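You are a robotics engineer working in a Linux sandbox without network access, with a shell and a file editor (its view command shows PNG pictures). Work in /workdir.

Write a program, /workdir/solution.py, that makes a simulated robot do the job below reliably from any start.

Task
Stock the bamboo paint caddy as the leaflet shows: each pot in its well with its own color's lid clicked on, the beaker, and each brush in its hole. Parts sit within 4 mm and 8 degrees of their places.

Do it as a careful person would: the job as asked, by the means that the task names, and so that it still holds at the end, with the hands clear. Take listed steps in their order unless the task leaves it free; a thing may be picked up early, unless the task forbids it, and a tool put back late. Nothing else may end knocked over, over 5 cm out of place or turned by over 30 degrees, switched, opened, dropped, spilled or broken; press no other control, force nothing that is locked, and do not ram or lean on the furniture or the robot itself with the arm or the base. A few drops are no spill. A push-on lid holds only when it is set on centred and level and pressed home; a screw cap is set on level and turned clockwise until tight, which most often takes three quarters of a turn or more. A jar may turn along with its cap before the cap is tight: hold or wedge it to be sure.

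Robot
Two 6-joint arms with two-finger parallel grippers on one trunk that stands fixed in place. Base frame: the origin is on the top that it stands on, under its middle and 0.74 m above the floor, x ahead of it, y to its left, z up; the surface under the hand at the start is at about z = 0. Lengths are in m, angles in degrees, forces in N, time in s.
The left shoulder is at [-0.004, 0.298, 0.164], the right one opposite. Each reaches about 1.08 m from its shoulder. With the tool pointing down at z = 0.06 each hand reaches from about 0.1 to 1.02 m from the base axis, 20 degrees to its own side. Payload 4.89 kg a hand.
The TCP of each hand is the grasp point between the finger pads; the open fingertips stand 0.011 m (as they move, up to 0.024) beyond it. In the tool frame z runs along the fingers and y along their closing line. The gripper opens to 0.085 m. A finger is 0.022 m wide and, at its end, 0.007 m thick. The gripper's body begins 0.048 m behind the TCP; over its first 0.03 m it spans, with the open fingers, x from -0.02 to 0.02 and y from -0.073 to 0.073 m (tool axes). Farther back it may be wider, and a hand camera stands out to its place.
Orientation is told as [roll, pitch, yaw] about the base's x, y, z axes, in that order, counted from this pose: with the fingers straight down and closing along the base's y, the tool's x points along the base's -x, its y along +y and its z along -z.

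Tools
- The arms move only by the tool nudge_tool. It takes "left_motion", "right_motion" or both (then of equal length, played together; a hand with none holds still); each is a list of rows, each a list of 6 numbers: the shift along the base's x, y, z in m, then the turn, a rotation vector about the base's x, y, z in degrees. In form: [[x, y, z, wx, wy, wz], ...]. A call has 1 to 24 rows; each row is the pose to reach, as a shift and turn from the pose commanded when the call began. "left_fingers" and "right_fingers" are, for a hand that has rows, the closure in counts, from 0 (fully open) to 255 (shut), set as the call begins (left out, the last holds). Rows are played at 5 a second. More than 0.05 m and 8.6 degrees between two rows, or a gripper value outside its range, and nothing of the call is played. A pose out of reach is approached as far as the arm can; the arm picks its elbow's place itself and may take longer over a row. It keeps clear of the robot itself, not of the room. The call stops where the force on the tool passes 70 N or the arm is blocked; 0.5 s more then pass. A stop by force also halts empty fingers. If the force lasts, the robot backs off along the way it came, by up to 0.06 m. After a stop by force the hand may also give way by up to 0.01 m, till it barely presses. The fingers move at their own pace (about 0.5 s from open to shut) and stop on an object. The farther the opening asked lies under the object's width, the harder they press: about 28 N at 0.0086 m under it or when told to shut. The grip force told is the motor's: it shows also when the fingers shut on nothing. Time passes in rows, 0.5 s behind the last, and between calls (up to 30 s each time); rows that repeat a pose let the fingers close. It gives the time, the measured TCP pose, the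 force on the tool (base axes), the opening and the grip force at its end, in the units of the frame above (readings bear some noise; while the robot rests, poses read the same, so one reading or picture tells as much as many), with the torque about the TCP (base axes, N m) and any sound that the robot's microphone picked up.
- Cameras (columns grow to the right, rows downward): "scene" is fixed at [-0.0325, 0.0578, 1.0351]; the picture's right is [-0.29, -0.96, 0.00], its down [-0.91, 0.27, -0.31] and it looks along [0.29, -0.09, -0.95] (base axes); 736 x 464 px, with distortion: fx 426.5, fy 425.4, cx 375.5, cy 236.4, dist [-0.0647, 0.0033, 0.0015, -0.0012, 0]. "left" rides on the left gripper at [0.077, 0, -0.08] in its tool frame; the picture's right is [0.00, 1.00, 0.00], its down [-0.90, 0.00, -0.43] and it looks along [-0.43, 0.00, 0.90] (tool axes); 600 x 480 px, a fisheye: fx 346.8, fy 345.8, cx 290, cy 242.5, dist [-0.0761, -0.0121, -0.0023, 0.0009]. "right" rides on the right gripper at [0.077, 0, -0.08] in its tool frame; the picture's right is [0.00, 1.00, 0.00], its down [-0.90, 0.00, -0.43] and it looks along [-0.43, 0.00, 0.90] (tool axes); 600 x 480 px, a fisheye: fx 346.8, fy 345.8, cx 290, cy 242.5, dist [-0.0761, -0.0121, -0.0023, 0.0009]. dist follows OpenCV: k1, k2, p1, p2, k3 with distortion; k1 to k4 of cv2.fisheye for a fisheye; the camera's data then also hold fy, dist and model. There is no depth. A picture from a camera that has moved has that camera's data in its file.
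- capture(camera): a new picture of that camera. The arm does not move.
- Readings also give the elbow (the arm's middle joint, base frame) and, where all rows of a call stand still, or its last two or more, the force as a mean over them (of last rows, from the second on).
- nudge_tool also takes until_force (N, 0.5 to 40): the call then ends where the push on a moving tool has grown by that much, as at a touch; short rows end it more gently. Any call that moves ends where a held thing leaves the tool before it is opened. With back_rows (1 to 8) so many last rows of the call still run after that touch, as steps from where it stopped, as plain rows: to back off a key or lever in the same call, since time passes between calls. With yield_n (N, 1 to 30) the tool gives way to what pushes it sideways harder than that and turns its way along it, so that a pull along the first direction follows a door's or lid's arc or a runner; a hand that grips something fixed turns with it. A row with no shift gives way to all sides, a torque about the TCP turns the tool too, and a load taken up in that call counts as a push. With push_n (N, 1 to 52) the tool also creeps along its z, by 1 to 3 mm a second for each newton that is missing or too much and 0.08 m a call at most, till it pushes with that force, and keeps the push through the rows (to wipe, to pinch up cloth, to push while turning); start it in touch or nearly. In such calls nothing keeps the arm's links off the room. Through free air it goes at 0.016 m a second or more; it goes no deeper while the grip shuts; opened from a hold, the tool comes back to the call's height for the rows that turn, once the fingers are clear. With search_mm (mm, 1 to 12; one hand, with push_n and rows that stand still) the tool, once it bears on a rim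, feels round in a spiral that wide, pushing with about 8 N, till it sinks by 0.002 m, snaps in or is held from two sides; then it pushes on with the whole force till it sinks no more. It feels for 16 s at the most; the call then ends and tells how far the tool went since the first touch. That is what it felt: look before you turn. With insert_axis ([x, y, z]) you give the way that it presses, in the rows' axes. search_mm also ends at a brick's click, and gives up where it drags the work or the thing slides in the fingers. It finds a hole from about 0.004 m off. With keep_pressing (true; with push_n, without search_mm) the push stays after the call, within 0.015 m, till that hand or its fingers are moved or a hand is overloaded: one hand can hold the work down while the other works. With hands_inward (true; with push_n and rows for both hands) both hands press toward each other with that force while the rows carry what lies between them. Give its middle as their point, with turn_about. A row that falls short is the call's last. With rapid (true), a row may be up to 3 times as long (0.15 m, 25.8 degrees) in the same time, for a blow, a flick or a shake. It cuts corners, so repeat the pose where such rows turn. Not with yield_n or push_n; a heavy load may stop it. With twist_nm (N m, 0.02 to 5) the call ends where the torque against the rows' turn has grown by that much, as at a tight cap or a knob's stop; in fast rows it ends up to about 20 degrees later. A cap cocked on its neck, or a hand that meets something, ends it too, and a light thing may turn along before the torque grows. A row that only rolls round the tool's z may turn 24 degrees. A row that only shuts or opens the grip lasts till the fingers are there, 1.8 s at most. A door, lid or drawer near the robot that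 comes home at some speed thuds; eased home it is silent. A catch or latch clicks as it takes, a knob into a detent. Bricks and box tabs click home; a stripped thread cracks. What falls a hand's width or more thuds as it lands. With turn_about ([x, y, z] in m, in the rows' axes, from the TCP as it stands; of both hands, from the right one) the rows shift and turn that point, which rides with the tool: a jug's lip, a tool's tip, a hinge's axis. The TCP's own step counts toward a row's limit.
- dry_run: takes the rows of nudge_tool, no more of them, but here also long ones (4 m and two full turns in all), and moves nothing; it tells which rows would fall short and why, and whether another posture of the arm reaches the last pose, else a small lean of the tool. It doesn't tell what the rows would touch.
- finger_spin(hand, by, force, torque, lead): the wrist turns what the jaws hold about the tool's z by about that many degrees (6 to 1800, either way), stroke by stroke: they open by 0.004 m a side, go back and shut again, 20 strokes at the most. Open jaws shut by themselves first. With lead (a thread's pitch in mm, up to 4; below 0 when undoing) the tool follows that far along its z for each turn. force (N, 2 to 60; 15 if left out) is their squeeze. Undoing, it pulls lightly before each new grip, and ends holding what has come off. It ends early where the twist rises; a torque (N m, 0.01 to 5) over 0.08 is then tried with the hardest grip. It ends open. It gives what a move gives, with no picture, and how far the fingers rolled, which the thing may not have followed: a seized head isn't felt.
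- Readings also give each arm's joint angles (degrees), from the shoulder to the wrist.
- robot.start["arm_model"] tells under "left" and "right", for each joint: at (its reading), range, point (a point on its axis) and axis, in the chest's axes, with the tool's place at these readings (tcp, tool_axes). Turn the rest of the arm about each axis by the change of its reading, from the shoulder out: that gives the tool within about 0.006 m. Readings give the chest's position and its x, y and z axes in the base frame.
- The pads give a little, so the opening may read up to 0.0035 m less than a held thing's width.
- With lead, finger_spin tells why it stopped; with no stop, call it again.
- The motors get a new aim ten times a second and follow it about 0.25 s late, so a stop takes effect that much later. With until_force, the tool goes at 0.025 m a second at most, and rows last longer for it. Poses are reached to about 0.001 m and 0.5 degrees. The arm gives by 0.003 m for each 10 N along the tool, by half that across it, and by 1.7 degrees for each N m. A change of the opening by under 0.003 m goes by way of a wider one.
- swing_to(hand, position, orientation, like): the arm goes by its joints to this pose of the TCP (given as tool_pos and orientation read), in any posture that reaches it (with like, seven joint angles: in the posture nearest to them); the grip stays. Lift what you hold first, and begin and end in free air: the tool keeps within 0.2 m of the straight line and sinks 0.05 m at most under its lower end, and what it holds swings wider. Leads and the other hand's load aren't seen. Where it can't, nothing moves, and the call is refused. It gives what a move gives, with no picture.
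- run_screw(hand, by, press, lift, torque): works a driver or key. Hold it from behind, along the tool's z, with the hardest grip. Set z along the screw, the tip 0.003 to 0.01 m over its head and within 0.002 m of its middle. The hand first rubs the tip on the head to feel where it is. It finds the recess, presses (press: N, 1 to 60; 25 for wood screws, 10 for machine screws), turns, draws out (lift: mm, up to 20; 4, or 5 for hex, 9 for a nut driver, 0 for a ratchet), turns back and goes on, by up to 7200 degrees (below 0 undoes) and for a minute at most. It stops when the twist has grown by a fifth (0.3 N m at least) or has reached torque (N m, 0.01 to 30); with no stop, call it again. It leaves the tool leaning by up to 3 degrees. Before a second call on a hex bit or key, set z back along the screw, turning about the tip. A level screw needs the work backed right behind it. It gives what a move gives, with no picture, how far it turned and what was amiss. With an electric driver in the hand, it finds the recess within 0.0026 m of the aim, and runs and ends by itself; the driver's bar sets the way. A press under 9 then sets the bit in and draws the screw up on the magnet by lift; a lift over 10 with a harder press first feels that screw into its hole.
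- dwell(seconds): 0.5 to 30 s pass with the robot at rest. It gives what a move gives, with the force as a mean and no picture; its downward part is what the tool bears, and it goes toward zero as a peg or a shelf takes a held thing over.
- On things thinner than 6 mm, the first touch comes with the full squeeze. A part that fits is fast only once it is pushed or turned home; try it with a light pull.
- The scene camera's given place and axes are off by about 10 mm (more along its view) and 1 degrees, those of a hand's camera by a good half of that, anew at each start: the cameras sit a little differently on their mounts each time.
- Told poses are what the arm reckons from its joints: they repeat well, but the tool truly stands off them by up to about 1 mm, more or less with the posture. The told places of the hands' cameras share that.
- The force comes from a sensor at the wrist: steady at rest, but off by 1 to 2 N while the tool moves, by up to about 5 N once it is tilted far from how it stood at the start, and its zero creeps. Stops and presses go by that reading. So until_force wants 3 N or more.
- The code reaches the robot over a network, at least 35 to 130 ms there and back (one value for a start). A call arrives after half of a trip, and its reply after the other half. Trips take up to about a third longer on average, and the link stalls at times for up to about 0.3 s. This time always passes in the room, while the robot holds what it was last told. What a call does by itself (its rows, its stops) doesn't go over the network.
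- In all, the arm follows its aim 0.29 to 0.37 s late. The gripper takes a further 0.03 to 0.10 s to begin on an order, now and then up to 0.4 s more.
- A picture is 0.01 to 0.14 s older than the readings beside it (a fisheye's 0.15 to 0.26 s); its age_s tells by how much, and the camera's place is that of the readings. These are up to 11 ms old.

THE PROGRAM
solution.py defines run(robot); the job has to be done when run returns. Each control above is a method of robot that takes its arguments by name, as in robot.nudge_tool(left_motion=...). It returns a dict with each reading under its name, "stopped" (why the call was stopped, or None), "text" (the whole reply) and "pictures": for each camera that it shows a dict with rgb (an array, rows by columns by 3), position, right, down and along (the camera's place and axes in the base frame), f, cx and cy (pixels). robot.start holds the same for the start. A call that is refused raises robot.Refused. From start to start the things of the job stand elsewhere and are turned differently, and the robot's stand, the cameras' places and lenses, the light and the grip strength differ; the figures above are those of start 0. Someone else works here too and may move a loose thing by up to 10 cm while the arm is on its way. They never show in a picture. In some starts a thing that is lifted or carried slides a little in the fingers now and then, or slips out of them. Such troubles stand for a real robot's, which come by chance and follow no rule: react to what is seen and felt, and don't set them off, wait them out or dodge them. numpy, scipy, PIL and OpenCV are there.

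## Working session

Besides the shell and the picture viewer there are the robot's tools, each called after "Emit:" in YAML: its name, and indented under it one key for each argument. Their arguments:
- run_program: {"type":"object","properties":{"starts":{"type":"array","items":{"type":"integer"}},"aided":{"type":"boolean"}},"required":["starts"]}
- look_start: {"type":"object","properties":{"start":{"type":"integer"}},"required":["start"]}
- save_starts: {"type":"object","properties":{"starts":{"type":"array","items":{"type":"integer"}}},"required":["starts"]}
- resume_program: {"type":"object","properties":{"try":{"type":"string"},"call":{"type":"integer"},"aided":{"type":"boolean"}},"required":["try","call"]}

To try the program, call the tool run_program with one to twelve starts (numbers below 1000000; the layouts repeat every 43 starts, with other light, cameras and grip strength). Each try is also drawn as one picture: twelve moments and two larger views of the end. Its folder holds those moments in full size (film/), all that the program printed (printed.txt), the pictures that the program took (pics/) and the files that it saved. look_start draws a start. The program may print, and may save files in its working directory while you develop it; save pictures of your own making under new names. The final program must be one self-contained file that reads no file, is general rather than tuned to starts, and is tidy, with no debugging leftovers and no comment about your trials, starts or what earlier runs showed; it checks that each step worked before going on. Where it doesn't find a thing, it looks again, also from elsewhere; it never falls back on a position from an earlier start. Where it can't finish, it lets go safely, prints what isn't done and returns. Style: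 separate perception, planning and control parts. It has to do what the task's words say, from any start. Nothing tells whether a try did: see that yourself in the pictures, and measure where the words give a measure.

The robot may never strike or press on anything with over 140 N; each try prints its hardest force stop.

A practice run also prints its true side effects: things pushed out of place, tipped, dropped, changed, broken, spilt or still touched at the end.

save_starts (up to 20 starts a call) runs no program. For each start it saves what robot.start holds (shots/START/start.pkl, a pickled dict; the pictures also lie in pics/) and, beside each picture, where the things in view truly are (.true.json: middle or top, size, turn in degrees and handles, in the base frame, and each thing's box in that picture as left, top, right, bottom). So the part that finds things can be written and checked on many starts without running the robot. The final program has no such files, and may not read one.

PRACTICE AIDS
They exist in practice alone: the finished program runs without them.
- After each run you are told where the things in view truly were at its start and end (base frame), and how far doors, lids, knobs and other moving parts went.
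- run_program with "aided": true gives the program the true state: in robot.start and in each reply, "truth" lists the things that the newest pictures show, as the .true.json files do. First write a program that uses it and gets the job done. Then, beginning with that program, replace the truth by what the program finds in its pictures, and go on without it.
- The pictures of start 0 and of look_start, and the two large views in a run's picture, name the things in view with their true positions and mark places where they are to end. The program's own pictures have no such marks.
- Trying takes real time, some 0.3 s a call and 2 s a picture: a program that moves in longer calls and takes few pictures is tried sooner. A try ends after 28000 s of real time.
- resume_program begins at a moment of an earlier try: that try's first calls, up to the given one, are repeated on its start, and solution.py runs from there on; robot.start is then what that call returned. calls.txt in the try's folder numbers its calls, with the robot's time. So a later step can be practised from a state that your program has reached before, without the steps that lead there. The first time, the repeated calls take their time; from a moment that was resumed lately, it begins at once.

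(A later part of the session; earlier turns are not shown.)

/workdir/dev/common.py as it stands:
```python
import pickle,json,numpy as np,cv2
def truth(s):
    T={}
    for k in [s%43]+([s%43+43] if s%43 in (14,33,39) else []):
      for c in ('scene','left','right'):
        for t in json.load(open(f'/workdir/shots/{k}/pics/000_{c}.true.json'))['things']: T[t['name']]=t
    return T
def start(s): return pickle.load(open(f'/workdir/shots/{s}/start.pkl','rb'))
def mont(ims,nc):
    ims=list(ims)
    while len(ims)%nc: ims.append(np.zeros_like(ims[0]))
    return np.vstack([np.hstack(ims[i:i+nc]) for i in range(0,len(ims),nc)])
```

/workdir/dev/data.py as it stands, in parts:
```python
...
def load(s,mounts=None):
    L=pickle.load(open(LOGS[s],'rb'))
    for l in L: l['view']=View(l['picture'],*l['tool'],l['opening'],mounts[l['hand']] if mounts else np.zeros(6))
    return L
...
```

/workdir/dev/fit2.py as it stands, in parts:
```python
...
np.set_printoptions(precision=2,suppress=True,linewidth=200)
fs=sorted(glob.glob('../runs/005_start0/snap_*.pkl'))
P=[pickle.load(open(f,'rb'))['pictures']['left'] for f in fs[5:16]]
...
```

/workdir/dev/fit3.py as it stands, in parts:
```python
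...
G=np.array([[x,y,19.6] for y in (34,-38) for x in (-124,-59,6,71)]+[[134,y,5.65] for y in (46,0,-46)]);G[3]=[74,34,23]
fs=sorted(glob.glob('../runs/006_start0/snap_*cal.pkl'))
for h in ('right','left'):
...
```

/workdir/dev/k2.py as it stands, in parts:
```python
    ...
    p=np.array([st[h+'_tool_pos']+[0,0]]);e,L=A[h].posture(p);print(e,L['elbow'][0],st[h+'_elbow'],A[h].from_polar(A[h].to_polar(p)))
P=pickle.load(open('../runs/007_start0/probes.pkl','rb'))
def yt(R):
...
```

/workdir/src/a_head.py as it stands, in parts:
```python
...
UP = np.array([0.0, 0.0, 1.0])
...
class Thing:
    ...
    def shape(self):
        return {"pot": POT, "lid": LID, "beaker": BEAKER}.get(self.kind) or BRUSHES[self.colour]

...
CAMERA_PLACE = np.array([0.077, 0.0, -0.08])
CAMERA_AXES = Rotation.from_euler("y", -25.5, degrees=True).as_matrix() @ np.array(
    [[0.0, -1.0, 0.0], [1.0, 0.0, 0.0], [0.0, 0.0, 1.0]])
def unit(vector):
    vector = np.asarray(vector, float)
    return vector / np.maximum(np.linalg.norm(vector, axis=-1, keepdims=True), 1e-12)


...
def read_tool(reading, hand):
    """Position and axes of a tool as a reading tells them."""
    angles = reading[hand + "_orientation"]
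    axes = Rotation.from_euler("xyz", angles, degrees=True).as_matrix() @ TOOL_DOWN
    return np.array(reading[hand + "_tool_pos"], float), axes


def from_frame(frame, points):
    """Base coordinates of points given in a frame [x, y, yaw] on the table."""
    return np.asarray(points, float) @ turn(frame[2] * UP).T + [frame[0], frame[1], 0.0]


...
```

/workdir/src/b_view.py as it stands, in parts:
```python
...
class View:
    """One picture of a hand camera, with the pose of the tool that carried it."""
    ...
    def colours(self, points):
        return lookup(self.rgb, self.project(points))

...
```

View /workdir/dev/v7.png

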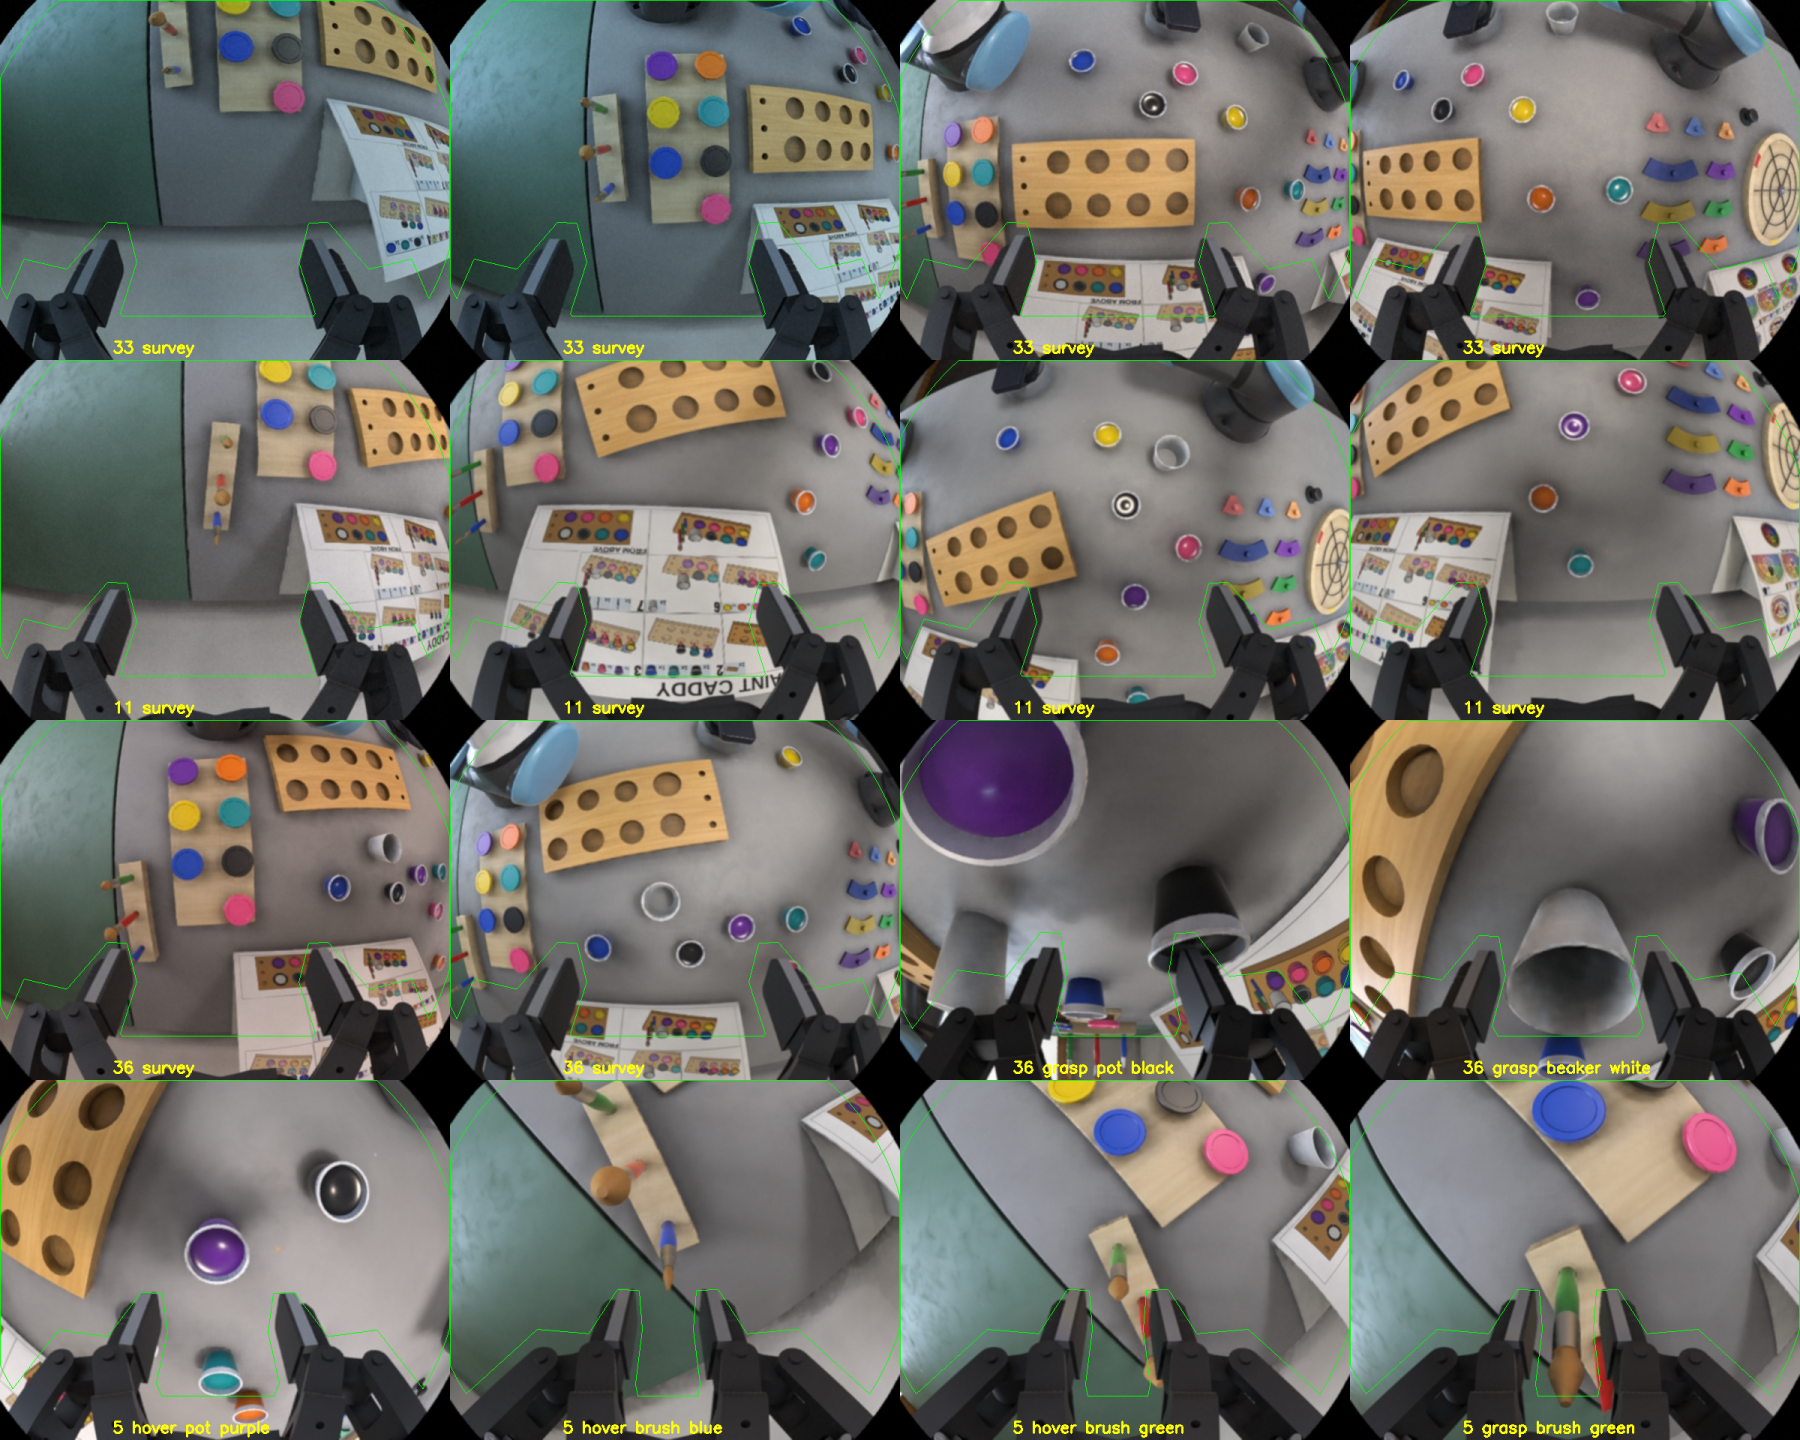

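```bash
cd /workdir/dev; cat >> data.py <<'E'
M0={'left':np.array([-.0062,-.0002,-.0039,-.1,.07,-.53]),'right':np.array([-.0028,.0002,-.0001,.15,.12,-.42])}
def snaps(run):
    out=[]
    for f in sorted(glob.glob(f'/workdir/runs/{run}/snap_*.pkl')):
        s=pickle.load(open(f,'rb'));h=s['hand']
        if h=='scene': continue
        p=s['pictures'][h]
        if 'last' in s: t,R=read_tool(s['last'],h);o=s['last'][h+'_gripper_width']
        else:
            R=np.c_[p['right'],p['down'],p['along']]@CAMERA_AXES.T;t=p['position']-R@CAMERA_PLACE-(np.array([.0009,-.00055,.0013]) if h=='left' else 0);o=.085
        s['view']=View(p,t,R,o,M0[h]);out.append(s)
    return out
E
python3 - <<'E'
exec(open('data.py').read())
S=snaps('005_start0');S7=snaps('007_start0');S6=snaps('006_start0')
def side(v,xy,w,h=.16):
    n=unit(np.cross(np.r_[xy,0]-v.eye,UP));a,z=np.meshgrid(np.arange(-w,w,.00025),np.arange(h,0,-.00025))
    im=np.clip(v.colours(np.r_[xy,0]+a[...,None]*n+z[...,None]*UP)[...,::-1]*1.3,0,255).astype(np.uint8).copy()
    for k in range(0,int(h*100)): cv2.line(im,(0,im.shape[0]-k*40),(8,im.shape[0]-k*40),(0,255,255)); cv2.putText(im,str(k*10),(8,im.shape[0]-k*40+4),0,.35,(0,255,255))
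    return im
ims=[side(S[24]['view'],xy,.02) for xy in ([.397,-.432],[.457,-.433])]+[side(S[23]['view'],[.337,-.431],.02),side(S6[36]['view'],[.397,-.432],.02)]
v=S7[6]['view'];y,s=np.meshgrid(np.arange(.25,-.25,-.0005),np.arange(.30,-.02,-.0005));a=np.radians(25)
X=from_frame([.554,-.0565,1.05],np.stack([s*np.sin(a),y,s*np.cos(a)],-1))
ims.append(v.colours(X)[...,::-1].astype(np.uint8)[:640])
cv2.imwrite('v8.png',np.hstack([i[:640] for i in ims]))
E
```

```text
(no output)
```

View /workdir/dev/v8.png

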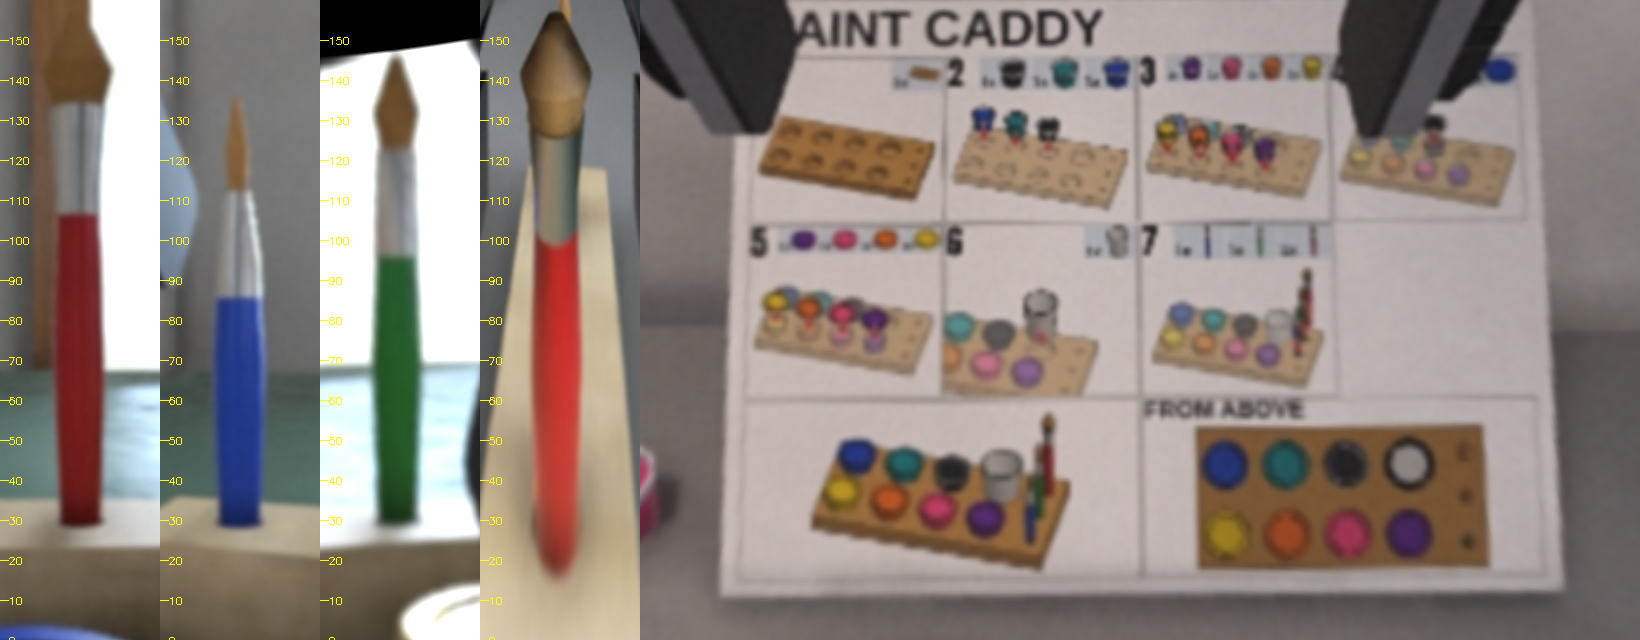

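```bash
cd /workdir && ls -la . src dev runs && wc src/*
```

```text
.:
total 68
drwxr-xr-x  8 agent agent  4096 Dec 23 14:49 .
drwxr-xr-x 22 root  root   4096 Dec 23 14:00 ..
drwxr-xr-x  2 agent agent  4096 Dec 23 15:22 dev
drwxr-xr-x  2 agent agent  4096 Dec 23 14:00 pics
drwxr-xr-x 14 agent agent  4096 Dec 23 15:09 runs
drwxr-xr-x 53 agent agent  4096 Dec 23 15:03 shots
-rw-r--r--  1 agent agent 34361 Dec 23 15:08 solution.py
drwxr-xr-x  2 agent agent  4096 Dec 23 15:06 src
drwxr-xr-x  3 agent agent  4096 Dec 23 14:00 start0

dev:
total 35284
drwxr-xr-x 2 agent agent    4096 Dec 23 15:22 .
drwxr-xr-x 8 agent agent    4096 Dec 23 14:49 ..
-rw-r--r-- 1 agent agent     527 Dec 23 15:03 common.py
-rw-r--r-- 1 agent agent    1919 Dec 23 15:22 data.py
-rw-r--r-- 1 agent agent    1534 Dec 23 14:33 fit1.py
-rw-r--r-- 1 agent agent    2956 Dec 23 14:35 fit2.py
-rw-r--r-- 1 agent agent    2139 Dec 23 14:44 fit3.py
-rw-r--r-- 1 agent agent 2730180 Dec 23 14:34 hands.png
-rw-r--r-- 1 agent agent    2150 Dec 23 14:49 k1.py
-rw-r--r-- 1 agent agent    3319 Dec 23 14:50 k2.py
-rw-r--r-- 1 agent agent     608 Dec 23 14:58 k3.py
-rw-r--r-- 1 agent agent  163364 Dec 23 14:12 layouts.png
-rw-r--r-- 1 agent agent    2135 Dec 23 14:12 layouts.py
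-rw-r--r-- 1 agent agent 3385495 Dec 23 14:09 m_scene0.png
-rw-r--r-- 1 agent agent 3439287 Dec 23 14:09 m_scene18.png
-rw-r--r-- 1 agent agent 3356829 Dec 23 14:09 m_scene27.png
-rw-r--r-- 1 agent agent 1445969 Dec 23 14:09 m_scene36.png
-rw-r--r-- 1 agent agent 3359390 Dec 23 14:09 m_scene9.png
-rw-r--r-- 1 agent agent     620 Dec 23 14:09 montage.py
-rw-r--r-- 1 agent agent    1163 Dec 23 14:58 pl1.py
-rw-r--r-- 1 agent agent  309933 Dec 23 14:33 rect.png
-rw-r--r-- 1 agent agent    1097 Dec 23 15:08 spy.py
-rw-r--r-- 1 agent agent 3447052 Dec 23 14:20 v1.png
-rw-r--r-- 1 agent agent 3482272 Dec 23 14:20 v2.png
-rw-r--r-- 1 agent agent 1051241 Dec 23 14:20 v3.png
-rw-r--r-- 1 agent agent 2782176 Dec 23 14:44 v4.png
-rw-r--r-- 1 agent agent 1994150 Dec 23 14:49 v5.png
-rw-r--r-- 1 agent agent  477160 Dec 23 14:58 v6.png
-rw-r--r-- 1 agent agent 3546564 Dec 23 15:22 v7.png
-rw-r--r-- 1 agent agent 1044696 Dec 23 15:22 v8.png
-rw-r--r-- 1 agent agent    2070 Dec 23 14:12 x1.py
-rw-r--r-- 1 agent agent    3924 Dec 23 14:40 x2.py
-rw-r--r-- 1 agent agent    2351 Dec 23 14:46 x3.py
-rw-r--r-- 1 agent agent    3286 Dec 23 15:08 x4.py
-rw-r--r-- 1 agent agent    2380 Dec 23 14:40 xlib.py

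runs:
total 56
drwxr-xr-x 14 agent agent 4096 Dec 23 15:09 .
drwxr-xr-x  8 agent agent 4096 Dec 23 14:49 ..
drwxr-xr-x  3 agent agent 4096 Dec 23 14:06 002_start1
drwxr-xr-x  4 agent agent 4096 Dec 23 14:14 005_start0
drwxr-xr-x  4 agent agent 4096 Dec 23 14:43 006_start0
drwxr-xr-x  4 agent agent 4096 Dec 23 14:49 007_start0
drwxr-xr-x  4 agent agent 4096 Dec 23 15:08 009_start20
drwxr-xr-x  4 agent agent 4096 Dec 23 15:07 009_start5
drwxr-xr-x  4 agent agent 4096 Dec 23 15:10 010_start11
drwxr-xr-x  4 agent agent 4096 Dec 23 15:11 010_start24
drwxr-xr-x  4 agent agent 4096 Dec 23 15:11 010_start3
drwxr-xr-x  4 agent agent 4096 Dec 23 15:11 010_start33
drwxr-xr-x  4 agent agent 4096 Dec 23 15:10 010_start36
drwxr-xr-x  4 agent agent 4096 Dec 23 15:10 010_start5

src:
total 48
drwxr-xr-x 2 agent agent  4096 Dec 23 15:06 .
drwxr-xr-x 8 agent agent  4096 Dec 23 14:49 ..
-rw-r--r-- 1 agent agent  6372 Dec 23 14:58 a_head.py
-rw-r--r-- 1 agent agent  3457 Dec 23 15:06 b_view.py
-rw-r--r-- 1 agent agent  5054 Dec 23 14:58 c_kin.py
-rw-r--r-- 1 agent agent 10371 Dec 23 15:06 d_plan.py
-rw-r--r-- 1 agent agent  4724 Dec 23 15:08 e_ctrl.py
  183   765  6372 src/a_head.py
   67   361  3457 src/b_view.py
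   94   678  5054 src/c_kin.py
  224  1164 10371 src/d_plan.py
  110   485  4724 src/e_ctrl.py
  678  3453 29978 total
```

```bash
cd /workdir && cat src/a_head.py src/b_view.py
```

```text
"""Stock the bamboo paint caddy as its leaflet shows.

Parts of this file:
  the kit and the robot   what the leaflet asks for, and the sizes of things
  perception              finds and measures things in the hand cameras' pictures
  planning                arm kinematics, clearances, choice of grasps and paths
  control                 motions, grips and guarded presses
  the job                 the leaflet's steps, each one checked
Lengths are in metres and angles in degrees, in the base frame unless told otherwise.
"""
import itertools
from dataclasses import dataclass, field, replace

import cv2
import numpy as np
from scipy.ndimage import gaussian_filter1d, maximum_filter
from scipy.optimize import least_squares, linear_sum_assignment
from scipy.sparse.csgraph import dijkstra
from scipy.spatial.transform import Rotation

# ======================================================================================
# The kit and the robot
# ======================================================================================

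UP = np.array([0.0, 0.0, 1.0])
HANDS = ("left", "right")

# The caddy's own frame has x toward the brush holes and y toward the beaker's row.
CADDY_HALF = np.array([0.155, 0.073])
CADDY_TOP = 0.024
SEAT_Z = 0.008
SEATS = {
    ("pot", "blue"): (-0.124, 0.034, 0.0196),
    ("pot", "teal"): (-0.059, 0.034, 0.0196),
    ("pot", "black"): (0.006, 0.034, 0.0196),
    ("beaker", "white"): (0.074, 0.034, 0.0230),
    ("pot", "yellow"): (-0.124, -0.038, 0.0196),
    ("pot", "orange"): (-0.059, -0.038, 0.0196),
    ("pot", "pink"): (0.006, -0.038, 0.0196),
    ("pot", "purple"): (0.071, -0.038, 0.0196),
    ("brush", "red"): (0.134, 0.046, 0.00565),
    ("brush", "green"): (0.134, 0.0, 0.00565),
    ("brush", "blue"): (0.134, -0.046, 0.00565),
}
BACK_ROW = ("black", "teal", "blue")
FRONT_ROW = ("purple", "pink", "orange", "yellow")
PAINTS = BACK_ROW + FRONT_ROW
LEAFLET_STEPS = (
    [("pot", colour) for colour in BACK_ROW],
    [("pot", colour) for colour in FRONT_ROW],
    [("lid", colour) for colour in BACK_ROW],
    [("lid", colour) for colour in FRONT_ROW],
    [("beaker", "white")],
    [("brush", colour) for colour in ("blue", "green", "red")],
)

LEAFLET_WIDTH, LEAFLET_LENGTH, LEAFLET_LEAN, LEAFLET_DEPTH = 0.42, 0.30, 25.0, 0.20


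@dataclass(frozen=True)
class Shape:
    """A round part: its size, where the fingers take it, and the heights of its foot."""
    height: float
    radius: float
    grip_height: float
    grip_depth: float
    grip_width: float
    stock_z: float
    seated_z: float


POT = Shape(0.036, 0.0220, 0.034, 0.009, 0.0424, 0.0, SEAT_Z)
LID = Shape(0.0083, 0.0255, 0.004, 0.011, 0.0512, 0.0197, 0.0387)
BEAKER = Shape(0.062, 0.0270, 0.056, 0.004, 0.0536, 0.0, SEAT_Z)
BRUSHES = {
    "red": Shape(0.150, 0.0090, 0.103, 0.009, 0.0144, 0.006, SEAT_Z),
    "green": Shape(0.140, 0.0065, 0.093, 0.009, 0.0125, 0.006, SEAT_Z),
    "blue": Shape(0.130, 0.0065, 0.083, 0.009, 0.0120, 0.006, SEAT_Z),
}


@dataclass(frozen=True)
class Thing:
    """A part of the kit where it was last seen: the middle of its foot, and its axis."""
    kind: str
    colour: str
    foot: np.ndarray
    axis: np.ndarray = field(default_factory=UP.copy)

    @property
    def name(self):
        return self.kind, self.colour

    @property
    def shape(self):
        return {"pot": POT, "lid": LID, "beaker": BEAKER}.get(self.kind) or BRUSHES[self.colour]

    def at(self, height):
        return self.foot + np.multiply.outer(height, self.axis)


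@dataclass
class World:
    """What has been found so far; the caddy and the leaflet are frames [x, y, yaw]."""
    things: dict = field(default_factory=dict)
    caddy: np.ndarray = None
    leaflet: np.ndarray = None

    def seat(self, name):
        """The part as it is to sit in the caddy."""
        kind, colour = name
        x, y, _ = SEATS["pot" if kind == "lid" else kind, colour]
        part = Thing(kind, colour, np.zeros(3))
        return replace(part, foot=from_frame(self.caddy, [x, y, part.shape.seated_z]))


MAX_OPENING = 0.085
TOOL_DOWN = np.diag([-1.0, 1.0, -1.0])
CAMERA_PLACE = np.array([0.077, 0.0, -0.08])
CAMERA_AXES = Rotation.from_euler("y", -25.5, degrees=True).as_matrix() @ np.array(
    [[0.0, -1.0, 0.0], [1.0, 0.0, 0.0], [0.0, 0.0, 1.0]])


def unit(vector):
    vector = np.asarray(vector, float)
    return vector / np.maximum(np.linalg.norm(vector, axis=-1, keepdims=True), 1e-12)


def wrap(angle):
    return (angle + 180.0) % 360.0 - 180.0


def level(angle):
    """Horizontal unit vectors at these angles from the base's x."""
    angle = np.radians(angle)
    return np.stack([np.cos(angle), np.sin(angle), np.zeros_like(angle)], axis=-1)


def bearing(vector):
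    return np.degrees(np.arctan2(vector[..., 1], vector[..., 0]))


def turn(rotation_vector):
    return Rotation.from_rotvec(rotation_vector, degrees=True).as_matrix()


def tool_axes(poses):
    """Tool axes of poses [x, y, z, yaw, tilt]; the tilt is about the fingers' closing line."""
    poses = np.asarray(poses, float)
    angles = poses[..., [4, 3]].reshape(-1, 2)
    axes = Rotation.from_euler("yz", angles, degrees=True).as_matrix() @ TOOL_DOWN
    return axes.reshape(poses.shape[:-1] + (3, 3))


def read_tool(reading, hand):
    """Position and axes of a tool as a reading tells them."""
    angles = reading[hand + "_orientation"]
    axes = Rotation.from_euler("xyz", angles, degrees=True).as_matrix() @ TOOL_DOWN
    return np.array(reading[hand + "_tool_pos"], float), axes


def from_frame(frame, points):
    """Base coordinates of points given in a frame [x, y, yaw] on the table."""
    return np.asarray(points, float) @ turn(frame[2] * UP).T + [frame[0], frame[1], 0.0]


def into_frame(frame, points):
    return (np.asarray(points, float) - [frame[0], frame[1], 0.0]) @ turn(frame[2] * UP)


def fingertip_reach(opening):
    """How far the fingertips stand beyond the TCP."""
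    return 0.024 - 0.013 * (opening / MAX_OPENING) ** 3


def circle(centre, axis, radius, count):
    """Points round a circle, and the outward direction at each."""
    first = unit(np.cross(axis, [0.0, 1.0, 0.0] if abs(axis[1]) < 0.9 else UP))
    angles = np.linspace(0, 2 * np.pi, count, endpoint=False)[:, None]
    outward = np.cos(angles) * first + np.sin(angles) * np.cross(axis, first)
    return centre + radius * outward, outward


# ======================================================================================
# Perception
# ======================================================================================

class View:
    """One picture of a hand camera, with the pose of the tool that carried it."""

    def __init__(self, picture, position, axes, opening, mount):
        self.rgb = cv2.GaussianBlur(np.asarray(picture["rgb"], np.float32), (0, 0), 0.7)
        self.focal = np.array([picture["f"], picture["fy"]])
        self.middle = np.array([picture["cx"], picture["cy"]])
        self.distortion = np.r_[np.asarray(picture["dist"], float)[::-1], 1.0]
        self.position, self.axes, self.opening = position, axes, opening
        self.set_mount(mount)
        self.free = self.unhidden()

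    def set_mount(self, mount):
        """The mount is the camera's shift and turn away from its nominal place, in its own axes."""
        self.eye = self.position + self.axes @ (CAMERA_PLACE + CAMERA_AXES @ mount[:3])
        self.eye_axes = self.axes @ CAMERA_AXES @ turn(mount[3:])

    def project(self, points):
        local = (points - self.eye) @ self.eye_axes
        across = np.maximum(np.hypot(local[..., 0], local[..., 1]), 1e-9)
        angle = np.minimum(np.arctan2(across, local[..., 2]), 1.35)
        scale = angle * np.polyval(self.distortion, angle ** 2) / across
        return self.middle + self.focal * local[..., :2] * scale[..., None]

    def unhidden(self):
        """Mask of the pixels that lie inside the lens's circle and are not covered by the gripper."""
        mask = np.zeros(self.rgb.shape[:2], np.uint8)
        cv2.circle(mask, self.middle.astype(int).tolist(), int(0.93 * self.focal[0]), 1, -1)
        half, tip = self.opening / 2, fingertip_reach(self.opening)
        sections = [(0.012, half - 0.001, half + 0.009, tip + 0.001), (0.012, half - 0.001, half + 0.016, tip - 0.036),
                    (0.019, half - 0.001, half + 0.033, tip - 0.040), (0.020, 0.003, 0.072, -0.075),
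                    (0.020, -0.04, 0.04, -0.048)]
        for side in (-1, 1):
            for pair in itertools.pairwise(sections):
                corners = [(x, side * y, z) for width, inner, outer, z in pair for x in (-width, width) for y in (inner, outer)]
                self.cover(mask, self.position + np.array(corners) @ self.axes.T)
        return mask

    def cover(self, mask, corners):
        cv2.fillConvexPoly(mask, cv2.convexHull(self.project(corners).round().astype(np.int32)), 0)

    def free_of(self, things):
        """The free mask with these things blotted out as well."""
        mask = self.free.copy()
        for thing in things:
            ends = [circle(thing.at(height), thing.axis, thing.shape.radius + 0.002, 16)[0]
                    for height in (0.0, thing.shape.height)]
            self.cover(mask, np.vstack(ends))
        return mask

    def colours(self, points):
        return lookup(self.rgb, self.project(points))

    def sees(self, points, mask=None):
        return lookup(self.free if mask is None else mask, self.project(points), cv2.INTER_NEAREST) > 0


def lookup(image, pixels, interpolation=cv2.INTER_LINEAR):
    """Values of an image at an array of pixel positions; zero outside it."""
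    grid = pixels.astype(np.float32).reshape(pixels.shape[0] if pixels.ndim > 1 else 1, -1, 2)
    return cv2.remap(image, grid, None, interpolation).reshape(pixels.shape[:-1] + image.shape[2:])
```

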